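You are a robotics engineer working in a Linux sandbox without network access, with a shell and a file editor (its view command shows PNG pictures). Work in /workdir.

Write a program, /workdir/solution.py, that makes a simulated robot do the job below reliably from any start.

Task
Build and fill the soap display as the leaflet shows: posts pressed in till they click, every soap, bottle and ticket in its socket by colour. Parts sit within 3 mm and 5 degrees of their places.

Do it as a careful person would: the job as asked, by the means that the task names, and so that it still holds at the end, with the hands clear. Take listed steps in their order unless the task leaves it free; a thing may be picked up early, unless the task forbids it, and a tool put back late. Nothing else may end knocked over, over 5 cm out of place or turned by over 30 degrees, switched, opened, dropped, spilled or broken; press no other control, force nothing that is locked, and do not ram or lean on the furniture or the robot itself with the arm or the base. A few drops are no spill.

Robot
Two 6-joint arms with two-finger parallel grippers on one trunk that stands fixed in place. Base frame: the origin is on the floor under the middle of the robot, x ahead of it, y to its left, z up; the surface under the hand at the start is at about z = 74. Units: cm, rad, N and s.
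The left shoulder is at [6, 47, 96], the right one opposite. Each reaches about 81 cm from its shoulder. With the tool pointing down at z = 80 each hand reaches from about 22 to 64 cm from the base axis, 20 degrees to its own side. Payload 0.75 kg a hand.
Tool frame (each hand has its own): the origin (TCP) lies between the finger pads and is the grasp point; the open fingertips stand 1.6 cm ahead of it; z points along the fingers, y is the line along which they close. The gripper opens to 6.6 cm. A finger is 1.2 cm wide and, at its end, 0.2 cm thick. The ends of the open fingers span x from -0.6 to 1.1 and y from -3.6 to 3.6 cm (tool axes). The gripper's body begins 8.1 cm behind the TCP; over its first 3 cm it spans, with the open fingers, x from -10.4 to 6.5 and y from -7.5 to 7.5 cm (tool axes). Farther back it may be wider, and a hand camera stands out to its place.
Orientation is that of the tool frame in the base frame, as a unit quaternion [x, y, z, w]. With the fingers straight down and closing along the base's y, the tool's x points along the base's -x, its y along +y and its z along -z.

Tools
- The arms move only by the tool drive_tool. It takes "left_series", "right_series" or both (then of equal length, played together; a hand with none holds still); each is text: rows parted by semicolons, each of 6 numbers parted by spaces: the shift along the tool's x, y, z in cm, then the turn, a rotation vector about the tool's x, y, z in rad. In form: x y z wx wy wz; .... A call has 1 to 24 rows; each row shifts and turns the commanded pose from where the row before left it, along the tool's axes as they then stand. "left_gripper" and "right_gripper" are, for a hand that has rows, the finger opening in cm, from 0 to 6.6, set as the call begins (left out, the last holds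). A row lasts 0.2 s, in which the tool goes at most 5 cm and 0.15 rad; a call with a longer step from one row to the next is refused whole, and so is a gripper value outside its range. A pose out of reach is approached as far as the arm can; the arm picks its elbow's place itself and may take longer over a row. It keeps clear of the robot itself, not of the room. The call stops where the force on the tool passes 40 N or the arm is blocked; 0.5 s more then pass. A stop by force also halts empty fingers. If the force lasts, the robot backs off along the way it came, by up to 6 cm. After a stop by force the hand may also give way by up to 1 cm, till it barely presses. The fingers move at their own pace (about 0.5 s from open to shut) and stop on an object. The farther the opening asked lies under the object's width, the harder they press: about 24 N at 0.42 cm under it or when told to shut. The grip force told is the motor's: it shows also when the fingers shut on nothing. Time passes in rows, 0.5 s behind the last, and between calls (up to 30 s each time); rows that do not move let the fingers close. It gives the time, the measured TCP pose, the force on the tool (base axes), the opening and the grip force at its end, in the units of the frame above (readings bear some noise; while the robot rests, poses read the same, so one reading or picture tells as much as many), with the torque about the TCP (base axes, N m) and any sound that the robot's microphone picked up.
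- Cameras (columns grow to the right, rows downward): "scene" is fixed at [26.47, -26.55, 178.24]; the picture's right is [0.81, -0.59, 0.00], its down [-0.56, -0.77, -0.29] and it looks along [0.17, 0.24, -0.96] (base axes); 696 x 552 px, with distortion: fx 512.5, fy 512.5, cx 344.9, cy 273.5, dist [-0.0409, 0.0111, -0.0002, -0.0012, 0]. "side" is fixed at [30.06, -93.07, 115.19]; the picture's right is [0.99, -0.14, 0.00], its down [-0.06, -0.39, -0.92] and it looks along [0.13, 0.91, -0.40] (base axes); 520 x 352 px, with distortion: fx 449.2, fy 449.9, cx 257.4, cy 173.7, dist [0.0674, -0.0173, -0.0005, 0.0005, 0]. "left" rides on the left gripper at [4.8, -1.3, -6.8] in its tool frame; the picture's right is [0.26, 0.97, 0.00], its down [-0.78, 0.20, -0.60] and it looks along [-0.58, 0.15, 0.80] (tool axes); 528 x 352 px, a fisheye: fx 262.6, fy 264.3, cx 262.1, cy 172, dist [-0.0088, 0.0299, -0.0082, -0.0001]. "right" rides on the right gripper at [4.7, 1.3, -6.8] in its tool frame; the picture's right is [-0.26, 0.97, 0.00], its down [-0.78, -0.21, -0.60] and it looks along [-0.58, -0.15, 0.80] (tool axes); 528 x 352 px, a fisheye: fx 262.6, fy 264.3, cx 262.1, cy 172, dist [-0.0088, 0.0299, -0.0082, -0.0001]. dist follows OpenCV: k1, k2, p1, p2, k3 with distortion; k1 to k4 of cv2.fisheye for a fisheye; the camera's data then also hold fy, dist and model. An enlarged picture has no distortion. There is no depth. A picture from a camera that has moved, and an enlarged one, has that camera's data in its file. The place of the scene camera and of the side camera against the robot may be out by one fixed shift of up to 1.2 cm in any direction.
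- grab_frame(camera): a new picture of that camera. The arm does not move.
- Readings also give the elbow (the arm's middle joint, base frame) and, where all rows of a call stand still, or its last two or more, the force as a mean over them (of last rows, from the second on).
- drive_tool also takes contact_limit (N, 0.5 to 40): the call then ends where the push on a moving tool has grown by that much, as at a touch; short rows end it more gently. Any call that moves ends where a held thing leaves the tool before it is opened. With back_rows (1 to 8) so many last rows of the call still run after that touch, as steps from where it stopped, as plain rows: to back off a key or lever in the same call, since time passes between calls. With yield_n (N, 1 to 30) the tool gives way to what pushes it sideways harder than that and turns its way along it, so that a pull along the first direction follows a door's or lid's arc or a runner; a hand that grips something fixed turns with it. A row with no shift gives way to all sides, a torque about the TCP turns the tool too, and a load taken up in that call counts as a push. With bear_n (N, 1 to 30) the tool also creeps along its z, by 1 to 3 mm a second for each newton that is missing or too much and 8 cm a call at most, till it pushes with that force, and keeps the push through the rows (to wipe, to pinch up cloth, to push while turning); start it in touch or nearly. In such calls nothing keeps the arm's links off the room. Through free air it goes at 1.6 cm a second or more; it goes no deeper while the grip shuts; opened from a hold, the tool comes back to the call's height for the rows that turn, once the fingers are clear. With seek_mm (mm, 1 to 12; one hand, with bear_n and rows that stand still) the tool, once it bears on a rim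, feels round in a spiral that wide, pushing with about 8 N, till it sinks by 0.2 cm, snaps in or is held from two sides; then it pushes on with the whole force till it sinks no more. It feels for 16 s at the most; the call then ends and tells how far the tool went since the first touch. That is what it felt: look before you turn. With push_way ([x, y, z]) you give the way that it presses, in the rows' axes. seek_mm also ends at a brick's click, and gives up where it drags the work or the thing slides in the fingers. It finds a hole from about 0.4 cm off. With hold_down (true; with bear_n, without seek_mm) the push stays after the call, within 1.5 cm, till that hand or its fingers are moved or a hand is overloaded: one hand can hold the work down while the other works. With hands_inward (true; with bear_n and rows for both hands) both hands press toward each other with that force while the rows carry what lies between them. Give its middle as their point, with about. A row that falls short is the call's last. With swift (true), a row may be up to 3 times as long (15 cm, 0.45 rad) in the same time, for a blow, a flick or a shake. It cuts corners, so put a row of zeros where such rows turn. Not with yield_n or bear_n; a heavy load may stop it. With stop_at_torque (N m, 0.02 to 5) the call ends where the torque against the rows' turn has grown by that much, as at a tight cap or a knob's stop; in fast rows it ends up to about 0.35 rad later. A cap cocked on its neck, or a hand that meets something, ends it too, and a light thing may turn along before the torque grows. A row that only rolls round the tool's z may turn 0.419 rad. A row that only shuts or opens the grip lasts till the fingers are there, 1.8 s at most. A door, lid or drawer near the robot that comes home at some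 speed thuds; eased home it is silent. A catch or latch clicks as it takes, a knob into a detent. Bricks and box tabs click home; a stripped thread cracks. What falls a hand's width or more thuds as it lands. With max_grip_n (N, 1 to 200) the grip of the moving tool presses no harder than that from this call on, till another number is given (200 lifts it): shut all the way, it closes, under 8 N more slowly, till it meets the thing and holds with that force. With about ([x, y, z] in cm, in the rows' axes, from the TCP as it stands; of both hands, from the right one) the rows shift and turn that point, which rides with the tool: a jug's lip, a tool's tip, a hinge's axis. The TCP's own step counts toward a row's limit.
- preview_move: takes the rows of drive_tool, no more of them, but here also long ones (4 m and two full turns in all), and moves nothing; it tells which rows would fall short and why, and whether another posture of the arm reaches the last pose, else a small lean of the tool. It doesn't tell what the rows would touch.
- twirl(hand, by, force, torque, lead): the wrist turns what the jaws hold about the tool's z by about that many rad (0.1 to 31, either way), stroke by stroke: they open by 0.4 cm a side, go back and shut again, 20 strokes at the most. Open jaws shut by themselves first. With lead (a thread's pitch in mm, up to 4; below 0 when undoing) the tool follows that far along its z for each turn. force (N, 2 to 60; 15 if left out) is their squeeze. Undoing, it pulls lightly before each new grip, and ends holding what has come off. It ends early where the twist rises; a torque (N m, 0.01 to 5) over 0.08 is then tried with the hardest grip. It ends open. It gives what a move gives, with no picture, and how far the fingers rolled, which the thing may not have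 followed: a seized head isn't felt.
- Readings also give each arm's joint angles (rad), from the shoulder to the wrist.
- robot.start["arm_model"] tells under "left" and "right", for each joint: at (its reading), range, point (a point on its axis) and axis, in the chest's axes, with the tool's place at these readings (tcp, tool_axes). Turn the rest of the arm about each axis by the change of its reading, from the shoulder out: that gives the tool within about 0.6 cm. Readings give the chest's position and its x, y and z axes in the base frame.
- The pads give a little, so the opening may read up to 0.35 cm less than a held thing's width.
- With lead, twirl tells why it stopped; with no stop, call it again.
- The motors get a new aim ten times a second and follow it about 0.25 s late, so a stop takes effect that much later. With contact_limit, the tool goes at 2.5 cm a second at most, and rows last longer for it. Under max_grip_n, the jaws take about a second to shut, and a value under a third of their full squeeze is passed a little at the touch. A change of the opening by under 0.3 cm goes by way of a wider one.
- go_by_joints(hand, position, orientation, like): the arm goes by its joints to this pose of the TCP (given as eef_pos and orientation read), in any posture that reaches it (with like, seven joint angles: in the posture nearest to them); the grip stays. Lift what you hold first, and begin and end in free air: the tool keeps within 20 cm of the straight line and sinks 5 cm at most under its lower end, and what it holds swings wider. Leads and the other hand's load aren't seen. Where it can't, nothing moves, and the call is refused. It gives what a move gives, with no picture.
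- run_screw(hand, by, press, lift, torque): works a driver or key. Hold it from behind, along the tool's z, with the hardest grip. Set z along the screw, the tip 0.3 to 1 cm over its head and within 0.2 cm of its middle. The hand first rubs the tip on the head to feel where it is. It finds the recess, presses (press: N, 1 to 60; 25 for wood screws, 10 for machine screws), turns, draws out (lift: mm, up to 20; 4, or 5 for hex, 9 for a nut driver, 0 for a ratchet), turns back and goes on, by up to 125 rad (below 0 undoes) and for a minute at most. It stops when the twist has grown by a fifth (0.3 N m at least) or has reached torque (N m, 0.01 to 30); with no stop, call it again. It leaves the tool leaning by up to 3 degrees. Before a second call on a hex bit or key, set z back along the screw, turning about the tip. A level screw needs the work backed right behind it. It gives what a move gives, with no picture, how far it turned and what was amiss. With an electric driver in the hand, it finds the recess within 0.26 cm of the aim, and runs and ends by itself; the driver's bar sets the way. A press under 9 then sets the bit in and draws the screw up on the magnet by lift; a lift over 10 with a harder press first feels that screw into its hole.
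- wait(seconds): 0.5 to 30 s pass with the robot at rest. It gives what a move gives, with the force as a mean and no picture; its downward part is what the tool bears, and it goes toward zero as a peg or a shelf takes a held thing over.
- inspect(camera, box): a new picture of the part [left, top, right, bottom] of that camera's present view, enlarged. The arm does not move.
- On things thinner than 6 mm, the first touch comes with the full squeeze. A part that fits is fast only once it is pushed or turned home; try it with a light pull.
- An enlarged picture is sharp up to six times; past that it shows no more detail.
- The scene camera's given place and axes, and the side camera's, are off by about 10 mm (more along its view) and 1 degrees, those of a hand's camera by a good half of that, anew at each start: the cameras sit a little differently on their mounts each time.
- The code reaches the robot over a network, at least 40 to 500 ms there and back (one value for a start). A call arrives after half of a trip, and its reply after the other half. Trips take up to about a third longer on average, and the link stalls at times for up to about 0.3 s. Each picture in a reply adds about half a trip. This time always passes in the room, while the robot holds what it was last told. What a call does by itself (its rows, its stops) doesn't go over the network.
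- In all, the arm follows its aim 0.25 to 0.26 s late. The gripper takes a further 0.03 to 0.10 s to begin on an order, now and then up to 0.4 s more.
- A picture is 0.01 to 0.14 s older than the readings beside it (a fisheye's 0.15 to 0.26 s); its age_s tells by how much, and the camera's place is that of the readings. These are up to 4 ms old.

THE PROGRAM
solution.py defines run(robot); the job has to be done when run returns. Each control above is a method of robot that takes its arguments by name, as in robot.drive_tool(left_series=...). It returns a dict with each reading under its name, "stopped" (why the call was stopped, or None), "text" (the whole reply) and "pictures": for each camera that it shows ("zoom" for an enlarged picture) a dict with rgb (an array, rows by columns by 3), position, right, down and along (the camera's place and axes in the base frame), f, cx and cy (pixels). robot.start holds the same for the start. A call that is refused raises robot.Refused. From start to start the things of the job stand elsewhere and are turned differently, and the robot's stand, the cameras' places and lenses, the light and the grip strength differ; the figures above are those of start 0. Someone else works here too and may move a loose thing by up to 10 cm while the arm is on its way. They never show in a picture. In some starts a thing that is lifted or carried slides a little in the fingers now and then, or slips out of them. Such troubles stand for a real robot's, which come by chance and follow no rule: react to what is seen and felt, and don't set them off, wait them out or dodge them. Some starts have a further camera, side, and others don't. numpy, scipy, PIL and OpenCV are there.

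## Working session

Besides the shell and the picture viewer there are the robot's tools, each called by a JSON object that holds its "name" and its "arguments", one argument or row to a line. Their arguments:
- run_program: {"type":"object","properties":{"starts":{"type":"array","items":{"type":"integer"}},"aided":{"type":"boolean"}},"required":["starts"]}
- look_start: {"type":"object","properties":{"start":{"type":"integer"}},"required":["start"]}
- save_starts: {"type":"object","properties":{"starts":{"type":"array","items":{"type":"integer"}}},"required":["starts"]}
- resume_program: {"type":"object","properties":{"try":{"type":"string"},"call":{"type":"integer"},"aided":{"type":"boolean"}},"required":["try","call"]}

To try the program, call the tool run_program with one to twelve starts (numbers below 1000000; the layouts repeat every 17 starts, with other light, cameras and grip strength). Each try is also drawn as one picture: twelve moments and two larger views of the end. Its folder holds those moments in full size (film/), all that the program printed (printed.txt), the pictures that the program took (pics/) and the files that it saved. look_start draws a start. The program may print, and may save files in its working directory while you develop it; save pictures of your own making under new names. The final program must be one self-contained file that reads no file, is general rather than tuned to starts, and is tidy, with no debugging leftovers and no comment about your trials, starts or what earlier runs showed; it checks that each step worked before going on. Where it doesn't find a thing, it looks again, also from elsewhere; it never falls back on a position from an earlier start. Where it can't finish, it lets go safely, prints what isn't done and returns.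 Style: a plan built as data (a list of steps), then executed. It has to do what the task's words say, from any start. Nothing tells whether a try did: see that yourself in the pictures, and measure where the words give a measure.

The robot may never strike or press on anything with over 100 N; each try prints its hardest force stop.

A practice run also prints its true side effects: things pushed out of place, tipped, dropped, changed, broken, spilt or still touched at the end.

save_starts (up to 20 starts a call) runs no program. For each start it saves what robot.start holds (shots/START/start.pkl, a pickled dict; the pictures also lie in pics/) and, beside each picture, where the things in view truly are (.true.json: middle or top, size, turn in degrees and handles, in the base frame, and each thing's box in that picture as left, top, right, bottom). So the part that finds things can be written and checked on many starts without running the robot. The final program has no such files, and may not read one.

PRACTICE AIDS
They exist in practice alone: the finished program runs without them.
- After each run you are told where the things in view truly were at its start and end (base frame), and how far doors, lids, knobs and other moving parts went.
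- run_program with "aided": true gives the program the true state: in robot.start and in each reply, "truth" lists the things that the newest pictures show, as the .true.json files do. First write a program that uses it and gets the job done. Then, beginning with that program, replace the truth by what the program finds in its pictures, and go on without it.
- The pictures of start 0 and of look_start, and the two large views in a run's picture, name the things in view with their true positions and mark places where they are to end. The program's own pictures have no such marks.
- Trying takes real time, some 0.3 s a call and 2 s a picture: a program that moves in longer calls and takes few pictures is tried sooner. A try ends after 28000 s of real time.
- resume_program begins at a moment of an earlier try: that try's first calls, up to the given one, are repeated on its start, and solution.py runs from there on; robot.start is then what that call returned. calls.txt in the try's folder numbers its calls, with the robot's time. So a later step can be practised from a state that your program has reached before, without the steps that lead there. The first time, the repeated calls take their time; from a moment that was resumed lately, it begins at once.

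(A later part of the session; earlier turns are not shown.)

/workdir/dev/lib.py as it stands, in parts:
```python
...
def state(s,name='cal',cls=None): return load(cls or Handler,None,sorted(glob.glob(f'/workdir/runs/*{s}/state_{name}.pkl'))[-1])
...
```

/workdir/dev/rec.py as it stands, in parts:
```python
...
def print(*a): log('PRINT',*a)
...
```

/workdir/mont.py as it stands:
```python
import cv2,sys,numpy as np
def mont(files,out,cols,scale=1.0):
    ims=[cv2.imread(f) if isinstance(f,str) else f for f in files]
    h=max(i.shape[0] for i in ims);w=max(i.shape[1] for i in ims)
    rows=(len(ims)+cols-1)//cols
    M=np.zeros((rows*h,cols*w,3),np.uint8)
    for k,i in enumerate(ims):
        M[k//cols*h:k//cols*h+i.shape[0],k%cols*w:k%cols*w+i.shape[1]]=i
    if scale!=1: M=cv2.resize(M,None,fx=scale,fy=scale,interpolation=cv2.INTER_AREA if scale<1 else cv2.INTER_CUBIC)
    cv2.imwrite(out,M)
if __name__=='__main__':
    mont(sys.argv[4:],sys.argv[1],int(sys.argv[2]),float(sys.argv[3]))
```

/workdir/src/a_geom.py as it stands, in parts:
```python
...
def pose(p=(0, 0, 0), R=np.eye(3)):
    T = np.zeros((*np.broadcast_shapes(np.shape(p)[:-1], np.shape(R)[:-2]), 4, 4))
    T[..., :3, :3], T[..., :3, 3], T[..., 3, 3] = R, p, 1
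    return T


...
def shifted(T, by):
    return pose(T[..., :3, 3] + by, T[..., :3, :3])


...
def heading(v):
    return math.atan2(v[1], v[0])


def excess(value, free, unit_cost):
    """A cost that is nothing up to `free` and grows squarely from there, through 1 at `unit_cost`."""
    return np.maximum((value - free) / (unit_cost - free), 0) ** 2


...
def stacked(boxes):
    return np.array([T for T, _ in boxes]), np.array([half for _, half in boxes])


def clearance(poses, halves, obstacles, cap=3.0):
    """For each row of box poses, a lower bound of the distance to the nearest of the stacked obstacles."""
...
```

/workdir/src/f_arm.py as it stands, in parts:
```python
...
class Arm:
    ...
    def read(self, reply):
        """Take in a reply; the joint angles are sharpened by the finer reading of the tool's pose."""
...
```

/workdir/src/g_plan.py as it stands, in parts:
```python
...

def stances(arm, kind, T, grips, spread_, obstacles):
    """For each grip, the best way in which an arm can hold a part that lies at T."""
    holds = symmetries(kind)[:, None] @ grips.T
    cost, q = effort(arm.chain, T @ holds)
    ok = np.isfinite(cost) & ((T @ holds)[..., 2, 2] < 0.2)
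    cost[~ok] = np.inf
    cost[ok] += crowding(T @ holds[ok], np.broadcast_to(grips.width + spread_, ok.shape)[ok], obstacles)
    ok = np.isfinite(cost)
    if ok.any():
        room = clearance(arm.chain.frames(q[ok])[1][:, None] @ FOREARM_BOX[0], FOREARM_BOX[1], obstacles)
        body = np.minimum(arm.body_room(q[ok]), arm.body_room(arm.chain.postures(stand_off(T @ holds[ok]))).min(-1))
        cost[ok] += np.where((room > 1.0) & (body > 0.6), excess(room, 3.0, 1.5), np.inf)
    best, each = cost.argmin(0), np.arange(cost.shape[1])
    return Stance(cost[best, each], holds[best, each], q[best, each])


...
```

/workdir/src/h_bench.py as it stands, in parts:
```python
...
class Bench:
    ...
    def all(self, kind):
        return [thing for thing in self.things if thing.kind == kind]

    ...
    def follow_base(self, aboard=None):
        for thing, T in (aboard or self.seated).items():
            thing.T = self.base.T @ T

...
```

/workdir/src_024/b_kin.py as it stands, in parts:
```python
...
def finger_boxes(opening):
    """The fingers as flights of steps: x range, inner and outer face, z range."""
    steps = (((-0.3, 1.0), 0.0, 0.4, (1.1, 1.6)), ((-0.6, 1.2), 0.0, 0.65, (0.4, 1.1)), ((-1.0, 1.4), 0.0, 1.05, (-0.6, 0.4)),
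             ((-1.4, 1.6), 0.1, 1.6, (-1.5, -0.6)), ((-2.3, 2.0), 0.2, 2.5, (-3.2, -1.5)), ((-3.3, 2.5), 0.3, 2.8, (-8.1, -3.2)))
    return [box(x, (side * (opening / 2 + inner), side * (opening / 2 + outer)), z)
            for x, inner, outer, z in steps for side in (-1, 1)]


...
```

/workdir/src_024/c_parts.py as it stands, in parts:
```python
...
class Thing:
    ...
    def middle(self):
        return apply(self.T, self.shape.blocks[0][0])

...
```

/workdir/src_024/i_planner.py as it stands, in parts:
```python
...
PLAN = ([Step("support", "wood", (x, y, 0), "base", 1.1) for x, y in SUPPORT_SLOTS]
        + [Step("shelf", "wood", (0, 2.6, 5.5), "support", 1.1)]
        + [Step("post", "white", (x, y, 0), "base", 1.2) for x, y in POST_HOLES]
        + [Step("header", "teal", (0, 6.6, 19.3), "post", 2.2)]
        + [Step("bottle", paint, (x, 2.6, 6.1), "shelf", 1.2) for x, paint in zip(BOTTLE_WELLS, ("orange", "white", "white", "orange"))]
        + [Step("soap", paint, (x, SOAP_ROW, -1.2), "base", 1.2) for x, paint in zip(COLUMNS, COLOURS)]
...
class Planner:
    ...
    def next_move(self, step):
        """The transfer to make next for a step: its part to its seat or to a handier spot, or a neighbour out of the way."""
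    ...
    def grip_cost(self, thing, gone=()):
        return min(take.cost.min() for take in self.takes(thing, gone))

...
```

View /workdir/v/b.png

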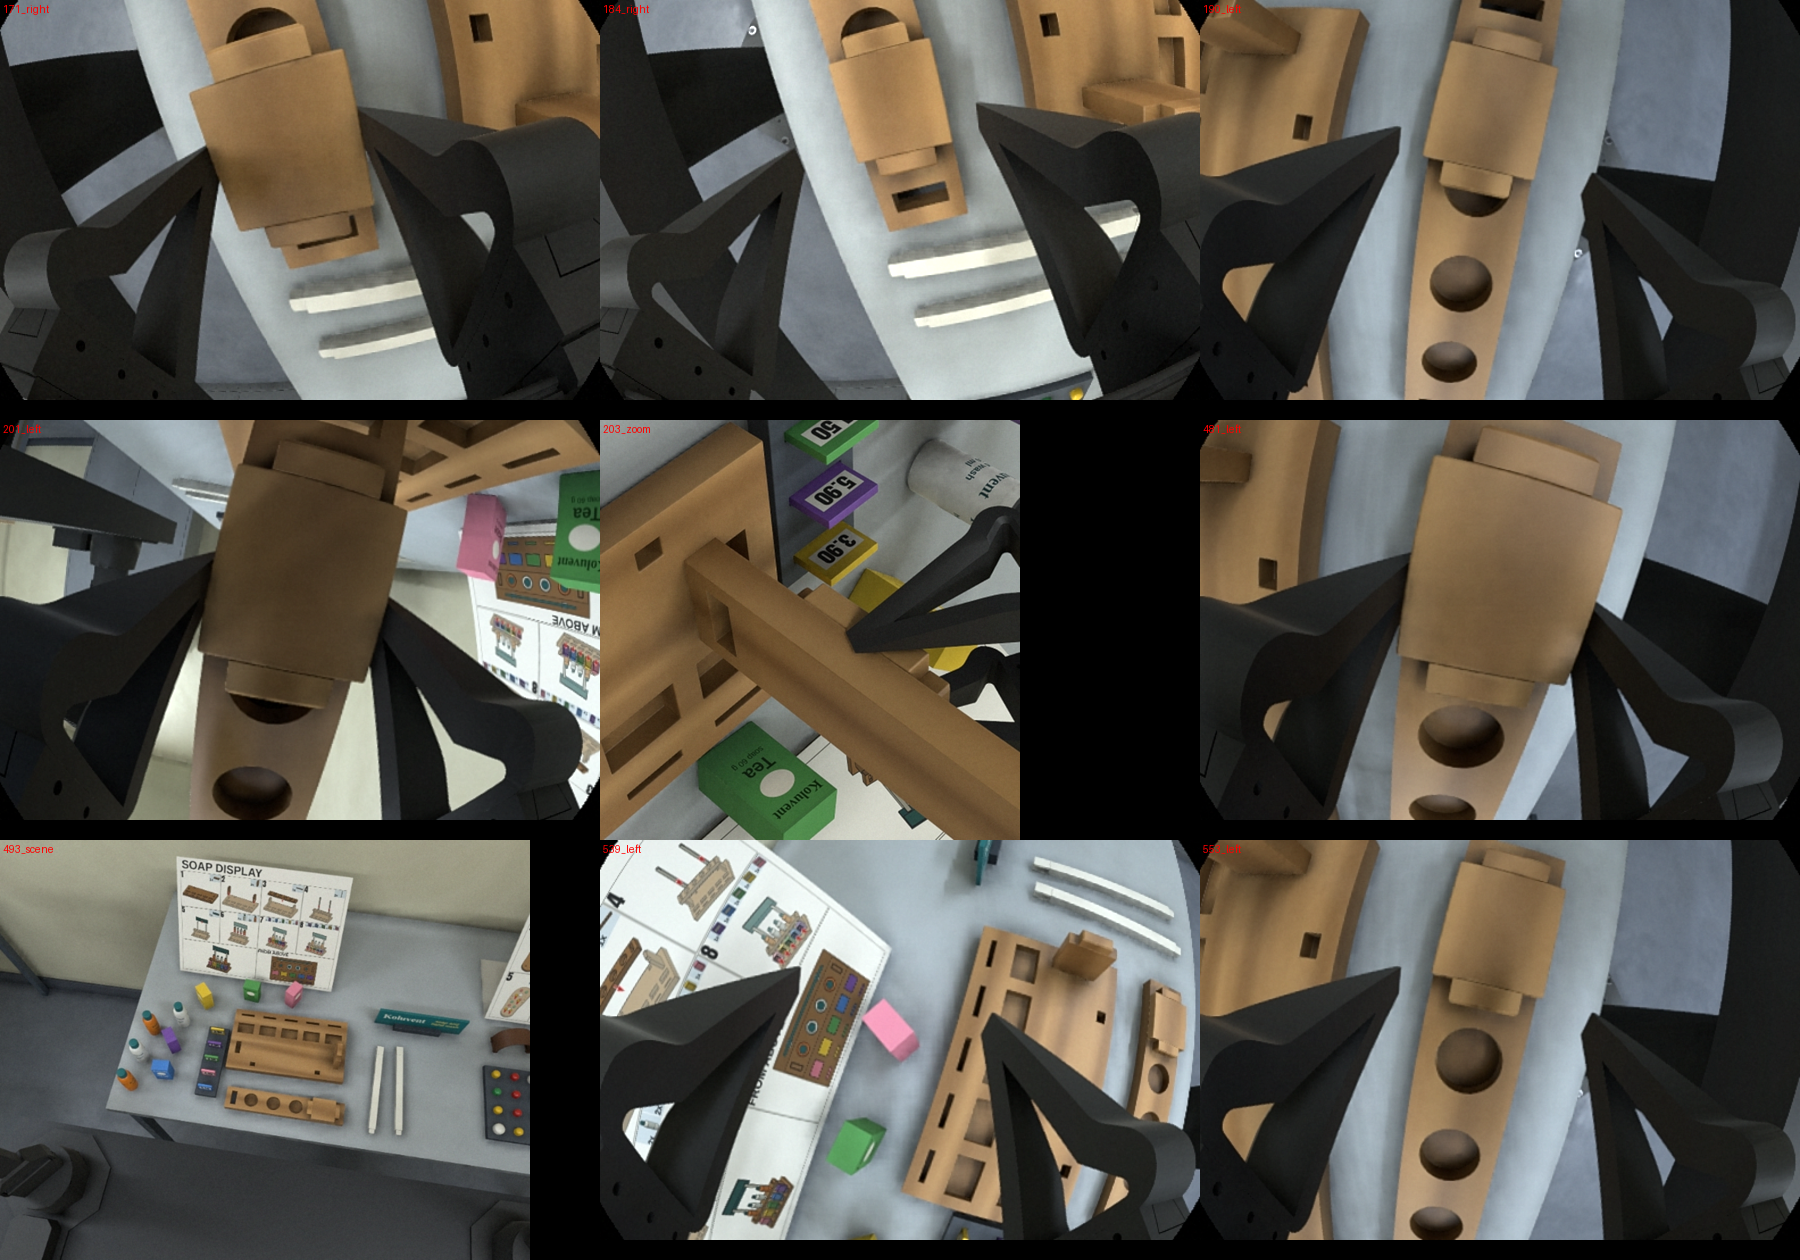

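```bash
cd /workdir && grep -n "def finger_boxes" -A16 src/*.py; cat dev/sim.py; cat src/h_bench.py | sed -n 1,140p
```

```text
src/b_kin.py:94:def finger_boxes(opening):
src/b_kin.py-95-    """The fingers as flights of steps: x range, inner and outer face, z range."""
src/b_kin.py-96-    steps = (((-0.3, 1.0), 0.0, 0.4, (1.1, 1.6)), ((-0.6, 1.2), 0.0, 0.65, (0.4, 1.1)), ((-1.0, 1.4), 0.0, 1.05, (-0.6, 0.4)),
src/b_kin.py-97-             ((-1.4, 1.6), 0.1, 1.6, (-1.5, -0.6)), ((-2.3, 2.0), 0.2, 2.5, (-3.2, -1.5)), ((-3.3, 2.5), 0.3, 2.8, (-8.1, -3.2)))
src/b_kin.py-98-    return [box(x, (side * (opening / 2 + inner), side * (opening / 2 + outer)), z)
src/b_kin.py-99-            for x, inner, outer, z in steps for side in (-1, 1)]
src/b_kin.py-100-
src/b_kin.py-101-
src/b_kin.py-102-def finger_hulls(opening):
src/b_kin.py-103-    """The fingers more coarsely."""
src/b_kin.py-104-    steps = (((-3.3, 2.5), 2.8, (-8.1, -1.5)), ((-1.4, 1.6), 1.6, (-1.5, 1.6)))
src/b_kin.py-105-    return [box(x, (side * opening / 2, side * (opening / 2 + outer)), z) for x, outer, z in steps for side in (-1, 1)]
src/b_kin.py-106-
src/b_kin.py-107-
src/b_kin.py-108-PALM_BOXES = [box((-4.4, 2.8), (-7.7, 7.7), (-11.6, -7.9)), box((-3.6, 3.3), (-3.1, 3.1), (-23.0, -11.6)),
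src/b_kin.py-109-              box((-12.2, -3.6), (-2.7, 2.7), (-15.0, -9.2))]
src/b_kin.py-110-CAMERA_BOX = box((2.8, 6.8), (-2.9, 2.9), (-11.0, -6.3))
# planner-only simulation of whole jobs with stroke noise: python3 dev/sim.py seed start...   (uses the latest cal state of each start)
import os;os.environ['OMP_NUM_THREADS']=os.environ['OPENBLAS_NUM_THREADS']='1'
exec(open('/workdir/dev/lib.py').read())
from multiprocessing import Pool
def log(*a):pass
def play(w,rng,tag):
    b=w.bench;out=[];worst=0
    while w.agenda():
        ag=w.agenda()
        try:
            for m in w.next_actions(ag):
                w.actions[ag[0]]+=1
                if isinstance(m,Stroke):
                    g=gap(m.path[0],m.path[-1]);e=np.r_[-unit(g[:2])*.6+rng.normal(size=2)*.6,0,0,0,rng.normal()*.04]
                    b.move_base(nudged(m.path[-1],e));out.append(m.arm.side[0].upper());continue
                m.thing.T=m.goal;out.append(('' if m.step else '~')+m.thing.kind[:2]+('%.0f'%m.cost if m.cost>8 and m.step else ''))
                if m.step: b.seated[m.thing]=pose(m.step.seat)
                else: m.thing.T=turned(shifted(m.goal,np.r_[rng.normal(size=2)*.2,0]),EZ*rng.normal()*.015,m.thing.middle())
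        except Trouble as t:
            w.setbacks[ag[0]]+=2;out.append('!'+ag[0].kind[:2])
            if w.setbacks[ag[0]]>=6:
                with open(f'/tmp/sim_{tag}.pkl','wb') as f: _P(f).dump((0,w.__dict__))
                out.append('FAIL');break
    s=' '.join(out)
    for k,n in (('bo',4),('so',5),('ti',5)): s=s.replace(' '.join([k]*n),k.upper())
    return s+' (%.0f %.0f %.0f)'%(*b.base.T[:2,3],math.degrees(heading(b.base.T[:3,0])))
def one(a):
    seed,start=a;t0=time.time();w=state('start'+start,'cal',Job);w.bench.top=None;w.planner.random=np.random.default_rng(seed)
    for k in('setbacks','actions','strokes'): setattr(w,k,Counter())
    w.arranged_for=None
    try: s=play(w,np.random.default_rng([seed,int(start)]),f'{start}_{seed}')
    except Exception: s=traceback.format_exc()[-400:]
    return '%s/%d'%(start,int(start)%17),s,'%.0fs'%(time.time()-t0)
if __name__=='__main__':
    with Pool(2) as P:
        for r in P.imap_unordered(one,[(int(sys.argv[1]),s) for s in sys.argv[2:]]): print(*r,flush=True)


# ---------------------------------------------------------------- what is known of the bench

COLOURS = ["pink", "yellow", "green", "blue", "purple"]  # the leaflet's order, from the left
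TABLE_BOX = box((15, 120), (-150, 70), (TABLE - 20, TABLE - 0.15))
IN_HOLDER, HOLDER_DEPTHS = TABLE + 0.4, {"header": 1.6, "ticket": 1.0}

# what to look for, large things first: kind, paint, and how it is laid out
INVENTORY = ([("leaflet", "white", rot(-0.53 * EX), TABLE + 1.2), ("base", "wood", UPRIGHT, TABLE),
              ("shelf", "wood", UPRIGHT, TABLE), ("header", "teal", UPRIGHT, IN_HOLDER)]
             + [("support", "wood", ON_SIDE, TABLE)] * 2
             + [("soap", colour, UPRIGHT, TABLE) for colour in COLOURS]
             + [("bottle", colour, UPRIGHT, TABLE) for colour in ("orange", "orange", "white", "white")]
             + [("post", "white", ON_FACE, TABLE)] * 2 + [("rack", "dark", UPRIGHT, TABLE)]
             + [("ticket", colour, UPRIGHT, IN_HOLDER) for colour in COLOURS])

# the ways in which a part can come to rest
RESTS = {"soap": [UPRIGHT, ON_FACE, ON_SIDE], "bottle": [UPRIGHT, ON_FACE], "ticket": [UPRIGHT, ON_FACE],
         "support": [ON_SIDE, ON_FACE], "post": [ON_FACE, ON_SIDE], "shelf": [UPRIGHT, ON_FACE, UPTURNED],
         "header": [UPRIGHT, ON_FACE]}


def on_its_level(thing, shift, turn):
    """The covariance of a thing that may lie somewhat shifted and turned, but neither higher nor tilted."""
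    turn = 0.002 if thing.shape.drums and abs(thing.T[2, 2]) > 0.9 else turn
    return spread([shift, shift, 0.02], [0.002, 0.002, turn], pose(thing.middle()), thing.T[:3, 3])


def end_for_end(thing, T):
    corners = thing.corners(T)
    return turned(T, math.pi * EZ, (corners.max(0) + corners.min(0)) / 2)


def twins(thing, T):
    """The other poses in which a part has about the outline that it has at T."""
    corners, quarters = thing.corners(np.eye(4)), (1, 2, 3) if thing.kind == "ticket" else (2,)
    return [T @ turned(np.eye(4), n * math.pi / 2 * EY, (corners.max(0) + corners.min(0)) / 2) for n in quarters]


class SceneCamera:
    def __init__(self, robot):
        self.robot = robot
        self.whole = View(robot.start["pictures"]["scene"])

    def picture(self, frame=None):
        if frame is None:
            view = View(self.robot.grab_frame(camera="scene")["pictures"]["scene"], self.whole.grey)
        else:
            view = View(self.robot.inspect(camera="scene", box=frame)["pictures"]["zoom"], self.whole.grey)
        view.T = self.whole.T
        return view

    def close_up(self, points):
        """An enlarged picture round some points, or None where they are out of view."""
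        if self.whole.shows(self.whole.project(points)).mean() < 0.5:
            return None
        return self.picture(self.whole.frame_round(points, self.whole.size))

    def overview(self):
        """The whole view, sharpened where the arms can reach."""
        tiles = [(x, y, TABLE) + CORNERS * (12, 16, 0) for x in (34, 58) for y in (-32, 0, 32)]
        return Overview([view for view in [self.picture(), *map(self.close_up, tiles)] if view])


class Bench:
    def __init__(self, robot):
        self.scene = SceneCamera(robot)
        self.things, self.clutter = [], []
        self.seated = {}  # parts, with their poses in the base's frame
        self.missing = {}  # parts, with the room that they took up when last seen

    def all(self, kind):
        return [thing for thing in self.things if thing.kind == kind]

    def lookalikes(self, thing):
        return [other for other in self.things
                if other is not thing and (other.kind == "leaflet" or set(other.paints) & set(thing.paints))]

    def survey(self):
        """Find everything, and the scene camera's true height and tilt."""
        top = self.scene.overview()
        self.things, self.missing = [], {}
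        for kind, paint, R, level in INVENTORY:
            thing = Thing(kind, paint)
            where = top.seen & ~top.covered(self.lookalikes(thing))
            if kind == "rack":
                where &= top.amid(COLOURS, ~top.covered(self.things, 1.0), 19)
            elif kind == "ticket":
                where &= top.covered(self.all("rack"), 2.5)
            found = top.match(thing, [(R, level)], where & ((top.x < 82) | (kind == "leaflet")))
            if found and found[0][0] > 0.15:
                thing.T = found[0][1]
                self.things.append(thing)
            elif kind in ("leaflet", "base", "header", "rack"):
                raise Trouble(f"the {thing} is not to be seen")
            else:
                thing.T = self.base.T
                self.missing[thing] = []
            if kind == "base":
                self.base = thing
                self.level_camera(top)
        (header,), (leaflet,) = self.all("header"), self.all("leaflet")
        self.locate([top], leaflet, on_its_level(leaflet, 2.0, 0.06))
        free = {thing: on_its_level(thing, 0.5, 0.08) for thing in self.things}
        free.update({top: spread([0.01, 0.01, 1], [0.02, 0.02, 1e-4]), leaflet: spread(0.5, 0.03)})
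        Fit([top], self.things, free, self.things, reaches=(9, 5, 3))
        self.things.append(Thing("stand", "dark", shifted(header.T, (TABLE - IN_HOLDER) * EZ)))
        straight_down = pose(self.scene.whole.T[:3, 3], np.c_[-EY, -EX, -EZ])
        self.scene.whole.T, self.scene.whole.grey = top.T @ inv(straight_down) @ self.scene.whole.T, top.grey
        self.top = top
        corners = np.vstack([thing.corners() for thing in self.things if thing is not leaflet])
        self.near_edge, self.left_edge = corners[:, 0].min(), corners[:, 1].max()
        self.clutter = top.clutter(top.seen & ~top.covered(self.things, 1.5) & (top.x > self.near_edge)
                                   & (top.x < 78) & (top.y < self.left_edge))
        for thing in self.all("support"):
            if thing.T[1, 2] > 0:  # its ends look alike; the one on the right counts as its top
                thing.T = end_for_end(thing, thing.T)
        for thing in self.all("post"):
            self.tell_ends(thing, [self.scene.close_up(thing.corners()) or top], on_its_level(thing, 0.4, 0.04))

    def adjust(self, views, things, free, priors=None, carriers=None):
        """Fit things to pictures, whose cameras may disagree a little; give the share of the contours that they bear out."""
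        cameras = [view.T for view in views]
        free = {**free, **{view: spread(0.08, 0.002) for view in views if len(views) > 1}}
        fit = Fit(views, things, free, self.things, priors, carriers)
        if not isinstance(views[0], Overview): snap(fit, views, "s")
        for view, T in zip(views, cameras):
            view.T = T
        return fit.support()[0]

    def locate(self, views, thing, covariance, caution=0.002):
        """Seek a thing near its supposed pose and adjust it; give the share of its contour that was found."""
        prior = thing.T
        search(thing, covariance, contours(views, [thing], self.things), caution)
        return self.adjust(views, [thing], {thing: covariance}, {thing: prior})

    def locate_display(self, views, shift, turn):
        """Adjust the base to some pictures; give the share of the whole display's contour that they bear out."""
        search(self.base, on_its_level(self.base, shift, turn), contours(views, self.display(), self.things))
```

```bash
cd /workdir; ls -l --time-style=full-iso solution_031.py.bak solution_024.py.bak | cut -c30-; for r in 024 030 031; do for d in runs/${r}_*; do echo "$d $(stat -c %y $d/printed.txt | cut -c12-19) $(stat -c %y $d/solution.py | cut -c12-19) calls $(tail -1 $d/calls.txt) pics $(ls $d/pics/*.png | wc -l)"; done; done; ls -l --time-style=full-iso runs | grep -E "029|028" | cut -c30-; nproc; cat dev/lib.py; ls runs/030_start301
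```

```text
59 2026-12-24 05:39:34.095903172 +0000 solution_024.py.bak
71 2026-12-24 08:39:41.225592836 +0000 solution_031.py.bak
runs/024_start269 06:38:06 05:41:35 calls 1044 1885.9 s go_by_joints pics 259
runs/024_start270 06:32:22 05:43:19 calls 1128 1714.2 s go_by_joints pics 280
runs/024_start271 06:26:34 05:41:34 calls 1021 1446.7 s go_by_joints pics 245
runs/024_start272 06:39:33 05:45:22 calls 1161 2034.1 s go_by_joints pics 281
runs/024_start273 06:33:50 05:43:27 calls 1160 1711.7 s go_by_joints pics 280
runs/024_start274 06:38:03 05:45:47 calls 1325 1764.2 s go_by_joints pics 336
runs/024_start275 06:34:53 05:41:34 calls 1191 1700.4 s go_by_joints pics 291
runs/024_start276 06:29:50 05:45:39 calls 1116 1484.9 s go_by_joints pics 260
runs/024_start277 07:04:25 05:43:05 calls 1804 2894.6 s go_by_joints pics 490
runs/024_start281 06:24:29 05:41:34 calls 1007 1310.8 s go_by_joints pics 247
runs/024_start283 06:43:04 05:43:27 calls 1274 2235.0 s go_by_joints pics 290
runs/024_start284 06:35:06 05:45:30 calls 1185 1640.6 s go_by_joints pics 295
runs/030_start278 07:47:47 07:47:46 calls 1010 1259.8 s go_by_joints pics 242
runs/030_start279 07:48:39 07:48:38 calls 1088 1709.1 s go_by_joints pics 228
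runs/030_start280 07:49:42 07:49:41 calls 1030 1615.6 s go_by_joints pics 234
runs/030_start282 07:49:43 07:49:42 calls 1010 1410.2 s go_by_joints pics 234
runs/030_start285 07:49:34 07:49:34 calls 1142 1718.7 s go_by_joints pics 244
runs/030_start286 07:48:33 07:48:33 calls 1058 1409.8 s go_by_joints pics 243
runs/030_start287 07:49:44 07:49:43 calls 1196 1644.1 s go_by_joints pics 271
runs/030_start288 07:48:38 07:48:38 calls 1087 1505.3 s go_by_joints pics 250
runs/030_start294 07:47:49 07:47:49 calls 1168 1636.4 s go_by_joints pics 282
runs/030_start298 07:47:49 07:47:48 calls 1148 1568.2 s go_by_joints pics 293
runs/030_start300 07:48:38 07:48:38 calls 1111 1734.7 s go_by_joints pics 248
runs/030_start301 07:47:49 07:47:49 calls 1073 1601.0 s go_by_joints pics 242
runs/031_start289 09:16:22 08:41:45 calls 1025 1251.0 s go_by_joints pics 247
runs/031_start290 09:36:25 08:43:06 calls 1321 2077.0 s go_by_joints pics 294
runs/031_start291 09:27:31 08:43:02 calls 1193 1687.4 s go_by_joints pics 302
runs/031_start292 09:22:09 08:43:01 calls 1016 1529.2 s go_by_joints pics 249
runs/031_start293 09:20:45 08:40:58 calls 1114 1433.3 s go_by_joints pics 271
runs/031_start302 09:26:46 08:43:07 calls 1207 1662.5 s go_by_joints pics 275
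runs/031_start304 09:23:04 08:41:44 calls 1127 1588.0 s go_by_joints pics 260
runs/031_start311 09:22:06 08:41:46 calls 1082 1482.3 s go_by_joints pics 257
runs/031_start313 09:26:32 08:41:42 calls 1054 1774.9 s go_by_joints pics 228
runs/031_start315 09:31:08 08:40:58 calls 1124 1990.9 s go_by_joints pics 265
runs/031_start317 09:25:58 08:41:00 calls 1170 1662.2 s go_by_joints pics 269
runs/031_start318 10:33:02 08:41:00 calls 3511 4103.2 s go_by_joints pics 1076
 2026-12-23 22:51:27.348202989 +0000 019_start187
 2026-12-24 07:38:07.389713669 +0000 028_start230
 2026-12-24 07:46:44.397738385 +0000 029_start230
 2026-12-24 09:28:18.562029725 +0000 031_start302
 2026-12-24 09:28:13.330029475 +0000 031_start313
2
import glob,pickle,sys,os,json
for _f in sorted(glob.glob('/workdir/src/*.py')): exec(compile(open(_f).read(),_f,'exec'))
exec(compile(open('/workdir/dev/rec.py').read(),'rec','exec'))
print=builtins.print
def log(*a): print(*a)
def snap(*a): pass
sys.path.insert(0,'/workdir')
from mont import mont
np.set_printoptions(precision=3,suppress=True,linewidth=200)
def calls(run):
    f=open(glob.glob(f'/workdir/runs/*{run}')[0]+'/calls.pkl','rb');out=[]
    while True:
        try: out.append(pickle.load(f))
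        except Exception: return out
def pic(c,cam=None):
    p=c[2]['pictures'];p=dict(p[cam] if cam else list(p.values())[0])
    p['rgb']=cv2.imdecode(p['rgb'],1);return p
def show(p,level=150):
    i=(p['rgb'] if isinstance(p,dict) else p)[:,:,::-1].astype(float); return np.ascontiguousarray(np.clip(i*level/np.percentile(i,80),0,255).astype(np.uint8))
def chains(st):
    ch=pose(st['chest position'],np.array(st['chest axes']).T)
    return {s:Chain(st['arm_model'][s],ch) for s in('left','right')}
def readT(r,s): return pose(r[s+'_eef_pos'],Rotation.from_quat(r[s+'_orientation']).as_matrix())
def draw(fit,view,scale=1):
    im=cv2.resize(show(view.rgb),None,fx=scale,fy=scale,interpolation=cv2.INTER_CUBIC)
    for c in fit.contours:
        if c.view is view:
            for p,b in zip(view.project(apply(c.thing.T,c.points)),c.belief):
                cv2.circle(im,tuple((((p+.5)*scale-.5)*8).astype(int)),8,(0,255,0) if b>.4 else (0,0,255),-1,cv2.LINE_AA,3)
    return im
def truth_things(tr):
    out=[]
    for t in tr:
        n=t['name'].split();R=about_z(np.radians(t['yaw']));c=np.array(t['centre'])
        foot=c-[0,0,t['size'][2]/2]
        if n[-1]=='base': out.append(Thing('base','wood',pose(c+[0,0,1.1],R)))
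        elif n[-1]=='shelf': out.append(Thing('shelf','wood',pose(foot,R)))
        elif n[-1]=='board': out.append(Thing('header','teal',pose(foot,R)))
        elif n[-1]=='box': out.append(Thing('soap',n[0],pose(foot,R)))
        elif n[-1]=='ticket': out.append(Thing('ticket',n[0],pose(foot,R)))
    return out
def readq(ch,r,h):
    T=readT(r,h);q=np.array(r[h+'_joint angles'])[JOINTS]
    W=np.r_[[1/.006]*3,[1/.0006]*3];J=ch.jacobian(q)*W[:,None]
    return q+np.linalg.solve(J.T@J+np.eye(6)/.0004**2,J.T@(W*gap(ch.forward(q),T)))
def rect(v,O,a,b,ra,rb,s,gam=1):
    A,B=np.meshgrid(np.arange(*ra,1/s),np.arange(*rb,1/s));im=v.sample(v.project(np.array(O,float)+A[...,None]*a+B[...,None]*b),v.rgb)
    im=np.clip((im[...,::-1]/150.)**gam*255,0,255).astype(np.uint8).copy()
    for i in range(int(np.ceil(ra[0])),int(ra[1])+1):
        for j in range(int(np.ceil(rb[0])),int(rb[1])+1):
            if s>8 or i%10==j%10==0: cv2.circle(im,(int((i-ra[0])*s),int((j-rb[0])*s)),2 if i%5==0 and j%5==0 else int(s>15),(0,0,255) if i==0 or j==0 else (0,255,255),-1)
    return im
class Replay:
    """replays recorded calls in order (skipping those of other names)"""
    class Refused(Exception): pass
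    def __init__(s,run):
        s.C=calls(run);s.i=0;s.start=s.dec(s.C[0][2])
    def dec(s,r):
        r=dict(r)
        if r.get('pictures'): r['pictures']={c:dict(p,rgb=cv2.imdecode(p['rgb'],1)) for c,p in r['pictures'].items()}
        return r
    def __getattr__(s,name):
        def call(**k):
            s.i+=1
            while s.C[s.i][0]!=name: s.i+=1
            return s.dec(s.C[s.i][2])
        return call
def state(s,name='cal',cls=None): return load(cls or Handler,None,sorted(glob.glob(f'/workdir/runs/*{s}/state_{name}.pkl'))[-1])
def plan_pic(b,extra=(),bg=True,sc=.45):
    top=b.top;im=show(top.rgb) if bg else np.full(top.rgb.shape,200,np.uint8)
    for boxes,col in [(b.clutter,(0,0,255)),([x for t in b.things for x in t.boxes()],(0,120,0))]+list(extra):
        for T,h in boxes:
            P=apply(T,CORNERS*h);P[:,2]=TABLE
            cv2.polylines(im,[cv2.convexHull(np.int32(top.project(P)))],True,col,2)
    return cv2.resize(im[250:,250:],None,fx=sc,fy=sc,interpolation=cv2.INTER_AREA)
class Pics:
    """a robot that hands out the pictures taken just before call n"""
    def __init__(s,C,n):
        s.P={};i=n
        while C[i][0] in('grab_frame','inspect'): s.P[C[i][1]['camera']]=C[i];i-=1
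    def grab_frame(s,camera,box=None): return {'pictures':{camera:pic(s.P[camera]),'zoom':pic(s.P[camera])}}
    inspect=grab_frame
def at_state(run,n,C=None):
    w=load(Job,None,glob.glob(f'/workdir/runs/*{run}')[0]+f'/state_{n}.pkl');r=Pics(C or calls(run),n)
    for o in (*w.arms,w.bench.scene): o.robot=r
    V={}
    for a in w.arms:
        if a.side in r.P: V[a.side]=a.view();V[a.side].hidden_by+=w.other(a).boxes()
    if 'scene' in r.P: V['scene']=w.bench.scene.picture();V['scene'].hidden_by=w.arms[0].boxes()+w.arms[1].boxes()
    return w,V
def states(run): return sorted(int(f.split('_')[-1][:-4]) for f in glob.glob(f'/workdir/runs/*{run}/state_[0-9]*.pkl'))
class Seq:
    """hands out the recorded replies after call n, in order"""
    class Refused(Exception): pass
    def __init__(s,run,n):
        s.f=open(glob.glob(f'/workdir/runs/*{run}')[-1]+'/calls.pkl','rb');s.n=n
        for _ in range(n+1): pickle.load(s.f)
    def __getattr__(s,name):
        def call(**k):
            while True:
                c=pickle.load(s.f);s.n+=1
                if c[0]==name and c[1].get('camera')==k.get('camera'): return Replay.dec(None,c[2])
        return call
def top_at(run,st,n):
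    w=state(run,st,Job);w.bench.scene.robot=Seq(run,n);return w,w.bench.scene.overview()
calls.pkl
calls.txt
film
film.png
fit
log.txt
pics
printed.txt
solution.py
state_1018.pkl
state_1047.pkl
state_114.pkl
state_152.pkl
state_188.pkl
state_224.pkl
state_270.pkl
state_298.pkl
state_329.pkl
state_353.pkl
state_388.pkl
state_420.pkl
state_497.pkl
state_541.pkl
state_576.pkl
state_611.pkl
state_652.pkl
state_680.pkl
state_720.pkl
state_757.pkl
state_794.pkl
state_826.pkl
state_858.pkl
state_899.pkl
state_937.pkl
state_970.pkl
state_cal.pkl
```

```bash
cd /workdir && cp -r src src_031 && grep "===" runs/030_start301/log.txt | head -12 | cut -c1-160; python3 - <<'E'
s=open('src/g_plan.py').read()
old='''def stances(arm, kind, T, grips, spread_, obstacles):'''
new='''def pinches_more(T, widths, obstacles):
    """For each tool pose, whether the fingertips would catch something else as they shut on a part of that width."""
    caught = np.zeros(len(T), bool)
    for width in np.unique(widths):
        local, halves = stacked(finger_boxes(max(width - 0.6, 0))[:4])
        caught[widths == width] = clearance(T[widths == width, None] @ local, halves, obstacles, 0.3) < 0.1
    return caught


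def stances(arm, kind, T, grips, spread_, obstacles):'''
assert s.count(old)==1; s=s.replace(old,new)
old='''        cost[ok] += np.where((room > 1.0) & (body > 0.6), excess(room, 3.0, 1.5), np.inf)
'''
new='''        alone = ~pinches_more(T @ holds[ok], np.broadcast_to(grips.width, ok.shape)[ok], obstacles)
        cost[ok] += np.where((room > 1.0) & (body > 0.6) & alone, excess(room, 3.0, 1.5), np.inf)
'''
assert s.count(old)==1; s=s.replace(old,new)
open('src/g_plan.py','w').write(s)
E
cat > /tmp/t1.py <<'E'
exec(open('/workdir/dev/sim.py').read().split("if __name__")[0])
w=state('start301','cal',Job);b=w.bench;b.top=None
for k in('setbacks','actions','strokes'): setattr(w,k,Counter())
w.arranged_for=None
for t in b.things: print(t,t.middle().round(1),round(math.degrees(heading(t.T[:3,0]))))
sh,=b.all('shelf');print(b.near_edge)
for s,st in zip(b.all('support'),PLAN): b.seated[s]=pose(st.seat)
b.follow_base()
T0=sh.T
for dx,dy in((0,0),(31.9-T0[0,3],3.3-T0[1,3]),(0,3.3-T0[1,3]),(31.9-T0[0,3],0)):
    sh.T=shifted(T0,np.array([dx,dy,0]));print(dx,dy,w.planner.grip_cost(sh),w.planner.grip_cost(b.base),w.planner.next_move(PLAN[2]).cost,flush=True)
E
(timeout 100 python3 /tmp/t1.py &  timeout 100 python3 dev/sim.py 1 301; wait)
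```

```text
[96 156] === slide right arm [-13.9  -2.9  -0.3] [-1.268 -4.831 -0.161]
[114 194] === carry wood support (-12.3, 2.6, 0) right arm 1.564 pad [-0.4  0.   3.8] dir [ 0.9 -0.  -0.3]
[152 256] === carry wood support (12.3, 2.6, 0) right arm 4.292 pad [-0.4  0.   6.4] dir [ 0.9 -0.  -0.3]
[188 302] === carry wood shelf (0, 2.6, 5.5) right arm 1.135 pad [0.  0.  0.9] dir [ 0.3 -0.  -0.9]
[224 348] === carry white post None right arm 2.544 pad [ 0.   0.3 10.5] dir [-0.  -0.8  0.6]
[250 397] === slide right arm [-11.2  -6.2  -0.3] [2.472 0.347 0.18 ]
[270 426] === slide left arm [13.9 -2.9 -0.3] [-9.626 -5.003  0.93 ]
[298 480] === slide left arm [ 0.  -6.2 -0.3] [ 7.406  6.716 -0.073]
[329 530] === slide left arm [11.2 -6.2 -0.3] [-5.007 -9.734  0.808]
[353 575] === carry white post (-8.0, 6.6, 0) right arm 0.017 pad [ 0.   0.3 10.5] dir [-0. -1. -0.]
[388 639] === carry white post (8.0, 6.6, 0) right arm 0.182 pad [ 0.   0.3 10.5] dir [-0.  -1.  -0.2]
[420 684] === carry teal header (0, 6.6, 19.3) right arm 0.248 pad [0.  0.  4.8] dir [-0.5  0.  -0.9]
white leaflet [71.6 16.6 88.2] -91
wood base [46.2  5.3 75.1] 91
wood shelf [30.   0.9 74.9] -88
teal header [ 56.8 -27.3  77.9] -90
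wood support [ 41.1 -30.3  74.6] -69
wood support [ 33.4 -31.1  74.6] 92
pink soap [59.9  5.7 77.3] -30
yellow soap [56.  28.7 77.3] 41
green soap [59.5 16.6 77.3] -97
blue soap [34.2 34.4 77.3] -85
purple soap [42.2 34.3 77.3] 36
orange bottle [30.2 42.2 77.3] 0
orange bottle [45.8 40.3 77.3] 0
white bottle [38.  41.4 77.3] 0
white bottle [49.3 33.2 77.3] 0
white post [ 37.7 -17.6  74.7] 87
white post [ 38.4 -23.3  74.7] 91
dark rack [39.3 23.3 74.7] -1
pink ticket [35.6 23.4 76.1] 89
yellow ticket [47.  23.4 76.1] -92
green ticket [39.4 23.4 76.1] 89
blue ticket [31.7 23.4 76.1] 88
purple ticket [43.2 23.4 76.1] 89
dark stand [ 56.7 -27.3  75. ] -90
26.847902985274917
0 0 0.0 1.9865566127491427 0.9836282438707327
1.900846921143259 2.412932460619746 0.0 1.9865566127491427 1.003451255558037
0 2.412932460619746 0.0 1.9865566127491427 1.1058874734918125
1.900846921143259 0 0.004322439796565864 1.9865566127491427 0.9084673660191619
301/12 L su su sh ~po ~po L ~po L ~so R R L po po he BO SO TI (39 7 176) 58s
```

```bash
cd /workdir && sed -n 140,252p src/h_bench.py; grep -n "def take_stock" -A48 src/k_watch.py; grep -n "def sight" -A24 src/k_watch.py; (timeout 170 python3 dev/sim.py 2 298 285 300 > /tmp/simout.txt 2>&1 &)
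```

```text
        search(self.base, on_its_level(self.base, shift, turn), contours(views, self.display(), self.things))
        self.follow_base()
        free = {part: spread(0.1, 0.005) for part in self.seated}
        free[self.base] = on_its_level(self.base, 0.2, 0.02)
        share = self.adjust(views, self.display(), free, carriers=dict.fromkeys(self.seated, self.base))
        self.follow_base()
        return share

    def find_display(self, top):
        """Find the display in an overview, also if it has been moved far."""
        was = self.base.T
        fits = [(0.45, was), (self.locate_display([top], 1.0, 0.1) + 0.05, self.base.T)]
        if fits[1][0] < 0.75:
            starts = [T for _, T in top.match(self.base, [(UPRIGHT, TABLE)], top.seen & (top.x < 82), 2)]
            starts += [end_for_end(self.base, T) for T in starts] + [shifted(was, 3 * about_z(a)[:, 0]) for a in range(6)]
            for self.base.T in starts:
                self.follow_base()
                fits.append((self.locate_display([top], 1.5, 0.15), self.base.T))
        self.base.T = best_of(fits)
        log("  display", np.round([f[0] for f in fits], 2), gap(was, self.base.T)[[0, 1, 5]])
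        self.follow_base()

    def guesses(self, top, thing):
        """For each place where an overview may show a missing part, the poses in which it could lie there."""
        tops = [part.corners()[:, 2].max() for kind in ("base", "shelf", "rack") for part in self.all(kind)]
        levels, taken = {TABLE, *np.round(tops, 1)}, [step for _, step in self.done()]
        where = top.seen & ~top.covered(self.lookalikes(thing)) & (np.hypot(top.x - 40, top.y / 1.5) < 42)
        found = top.match(thing, list(itertools.product(RESTS[thing.kind], levels)), where, 40)
        dropped = [thing.resting(squared_up(thing.T[:3, :3]), thing.middle(), level) for level in (IN_HOLDER, *levels)]
        seats = [self.base.T @ pose(step.seat) for step in PLAN if step[:2] == (thing.kind, thing.paint) and step not in taken]
        leaning = [nudged(T, np.r_[0.7 * EZ, 0.45 * about_z(a)[:, 0]]) for T in seats for a in np.arange(8) * math.pi / 4]
        local, halves = stacked(thing.boxes(np.eye(4)))

        def borne(candidates, sunk):
            return [T for T in candidates if -sunk < clearance(T @ local, halves, stacked([TABLE_BOX, *self.standing()])) < 0.5]

        poses = (borne([T for score, T in found if score > 0.2], 0.7) + borne([thing.T], 1.8) + borne(dropped[1:], 0.7)
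                 + borne(dropped[:1] * (thing.kind in HOLDER_DEPTHS), 1.8) + seats + leaning * bool(halves.max() < 5))
        for _ in range(4):
            if poses:
                places = top.project([apply(T, thing.shape.blocks[0][0]) for T in poses])
                here = np.linalg.norm(places - places[0], axis=1) < 4 * top.SCALE
                yield list(itertools.compress(poses, here))
                poses = list(itertools.compress(poses, ~here))

    def lose(self, thing):
        self.things.remove(thing)
        self.seated.pop(thing, None)
        self.missing[thing] = thing.boxes()

    def done(self):
        """The seated parts, each with its step."""
        return [(thing, step) for step in PLAN for thing, T in self.seated.items() if np.allclose(T[:3, 3], step.seat)]

    def tell_ends(self, thing, views, covariance):
        """Fit a thing as it was found and turned end for end, and keep the better fit."""
        fits = []
        for thing.T in (thing.T, end_for_end(thing, thing.T)):
            fits.append((self.locate(views, thing, covariance), thing.T))
        thing.T = best_of(fits)
        log("ends", thing, [round(float(f[0]), 2) for f in fits], thing.T[:3, 2])

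    def level_camera(self, top):
        """Take the camera's height from the size in which it shows the base."""
        self.tell_ends(self.base, [top], spread([0.6, 0.6, 2], [0.01, 0.01, 0.05]))
        rise = (TABLE + 2.2 - self.base.T[2, 3]) * EZ
        top.T, self.base.T = shifted(top.T, rise), pose(self.base.T[:3, 3] + rise, about_z(heading(self.base.T[:3, 0])))

    def display(self):
        return [self.base, *self.seated]

    def loose(self):
        return [thing for thing in self.things if thing.kind in HOLDS and thing not in self.display()]

    def standing(self, but=()):
        return self.clutter + [b for thing in self.things if thing not in but for b in thing.boxes()]

    def obstacles(self, but=()):
        return [TABLE_BOX, BEAM_BOX, *self.standing(but), *itertools.chain(*self.missing.values())]

    def overhang(self, thing, poses):
        """How far a thing at these poses would stand out of the part of the table on which the kit was laid."""
        corners = poses[..., :3, :3] @ thing.corners(np.eye(4)).T + poses[..., :3, 3:]
        return np.maximum(self.near_edge - corners[..., 0, :].min(-1), corners[..., 1, :].max(-1) - self.left_edge)

    def hazard(self, thing, poses):
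        """How badly a thing would fare if it fell from these poses; it is best carried low, and well over the table."""
        return excess(self.overhang(thing, poses), -11.0, -6.0) + excess(poses[..., 2, 3] - TABLE, 10.0, 28.0)

    @contextlib.contextmanager
    def imagined(self):
        """Whatever is changed within is put back afterwards."""
        poses, seated = [thing.T for thing in self.things], dict(self.seated)
        try:
            yield
        finally:
            self.seated = seated
            for thing, T in zip(self.things, poses):
                thing.T = T

    def aboard(self):
        """The seated parts and those that have fallen on the display, with their poses in the base's frame."""
        back, half = inv(self.base.T), self.base.shape.blocks[0][1]
        return {**self.seated, **{thing: back @ thing.T for thing in self.loose()
                                  if np.all(np.abs(apply(back, thing.middle())[:2]) < half[:2])}}

    def follow_base(self, aboard=None):
        for thing, T in (aboard or self.seated).items():
            thing.T = self.base.T @ T

    def move_base(self, T):
        aboard, self.base.T = self.aboard(), T
        self.follow_base(aboard)
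145:    def take_stock(self, suspects=()):
146-        """With the arms out of the way, check where everything is, and find again what has moved."""
147-        bench = self.bench
148-        self.park()
149-        top = bench.scene.overview()
150-        bench.find_display(top)
151-        for thing in bench.loose():
152-            before = thing.T
153-            share = 0 if thing in suspects else bench.locate([top], thing, on_its_level(thing, 0.3, 0.05))
154-            if share < 0.55:
155-                log("  stock: lost", thing, share)
156-                thing.T = before
157-                bench.lose(thing)
158-        for thing, step in bench.done():
159-            if thing.kind == "post" or any(other.into == thing.kind == "support" for _, other in bench.done()):
160-                continue  # locked in, or borne out by the shelf
161-            share = bench.locate([top], thing, spread(0.1, 0.01, thing.T), CAUTION)
162-            bench.follow_base()
163-            log("  stock: seated", thing, share)
164-            if (share < 0.82 or thing in suspects) and not any(
165-                    self.check_seated(self.examine(thing, afresh), thing, step) for afresh in (False, True)):
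166-                bench.lose(thing)
167-        for thing in list(bench.missing):
168-            elsewhere = self.other_overviews(thing) if self.vain_searches[thing] < 2 else []
169-            if not any(self.find(thing, view) for view in itertools.chain([top], elsewhere)):
170-                self.vain_searches[thing] += 1
171-                print(f"The {thing} is nowhere to be seen.")
172-
173-    def other_overviews(self, thing):
174-        """The table as the hands see it: first round a thing's last known place, then on either side."""
175-        for place in (thing.middle(), (42, 25), (42, -25)):
176-            for arm in self.arms:
177-                other, marks = self.other(arm), (*place[:2], TABLE + 3) + CORNERS * (6, 6, 0)
178-                self.park(other)
179-                self.look(arm, marks, self.bench.standing(), other.boxes(), lambda sights: -2 * sights[:, 2])
180-                yield Overview([arm.view()])
181-
182-    def find(self, thing, top):
183-        """Seek a missing part in an overview, and settle how it lies by closer looks."""
184-        bench, last, best, found = self.bench, thing.T, 0.57, None
185-
186-        def rated(poses):
187-            for thing.T in poses:
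188-                for tilt in (0.01, 0.15):
189-                    freedom = spread([0.5, 0.5, 3 * tilt], [tilt, tilt, 0.1], pose(thing.middle()), thing.T[:3, 3])
190-                    yield bench.locate(views, thing, freedom) - 0.4 * tilt - 0.01 * norm(gap(last, thing.T)[3:]), thing.T
191-
192-        for guesses in itertools.takewhile(lambda _: best < 0.72, bench.guesses(top, thing)):
193-            thing.T = guesses[0]
135:    def sight(self, arm, thing):
136-        """Place a resting thing more exactly, by a picture of the hand's camera."""
137-        before = thing.T
138-        share = self.bench.locate([arm.view()], thing, on_its_level(thing, 0.4, 0.08))
139-        log("  sight", thing, share, gap(before, thing.T)[[0, 1, 5]])
140-        faint = thing.paint == "white" or thing.kind in HOLDER_DEPTHS  # before the leaflet, or edge on
141-        if share < (0.33 if faint else 0.55):
142-            thing.T = before
143-            raise Trouble(f"the {thing} is no longer where it was")
144-
145-    def take_stock(self, suspects=()):
146-        """With the arms out of the way, check where everything is, and find again what has moved."""
147-        bench = self.bench
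148-        self.park()
149-        top = bench.scene.overview()
150-        bench.find_display(top)
151-        for thing in bench.loose():
152-            before = thing.T
153-            share = 0 if thing in suspects else bench.locate([top], thing, on_its_level(thing, 0.3, 0.05))
154-            if share < 0.55:
155-                log("  stock: lost", thing, share)
156-                thing.T = before
157-                bench.lose(thing)
158-        for thing, step in bench.done():
159-            if thing.kind == "post" or any(other.into == thing.kind == "support" for _, other in bench.done()):
```

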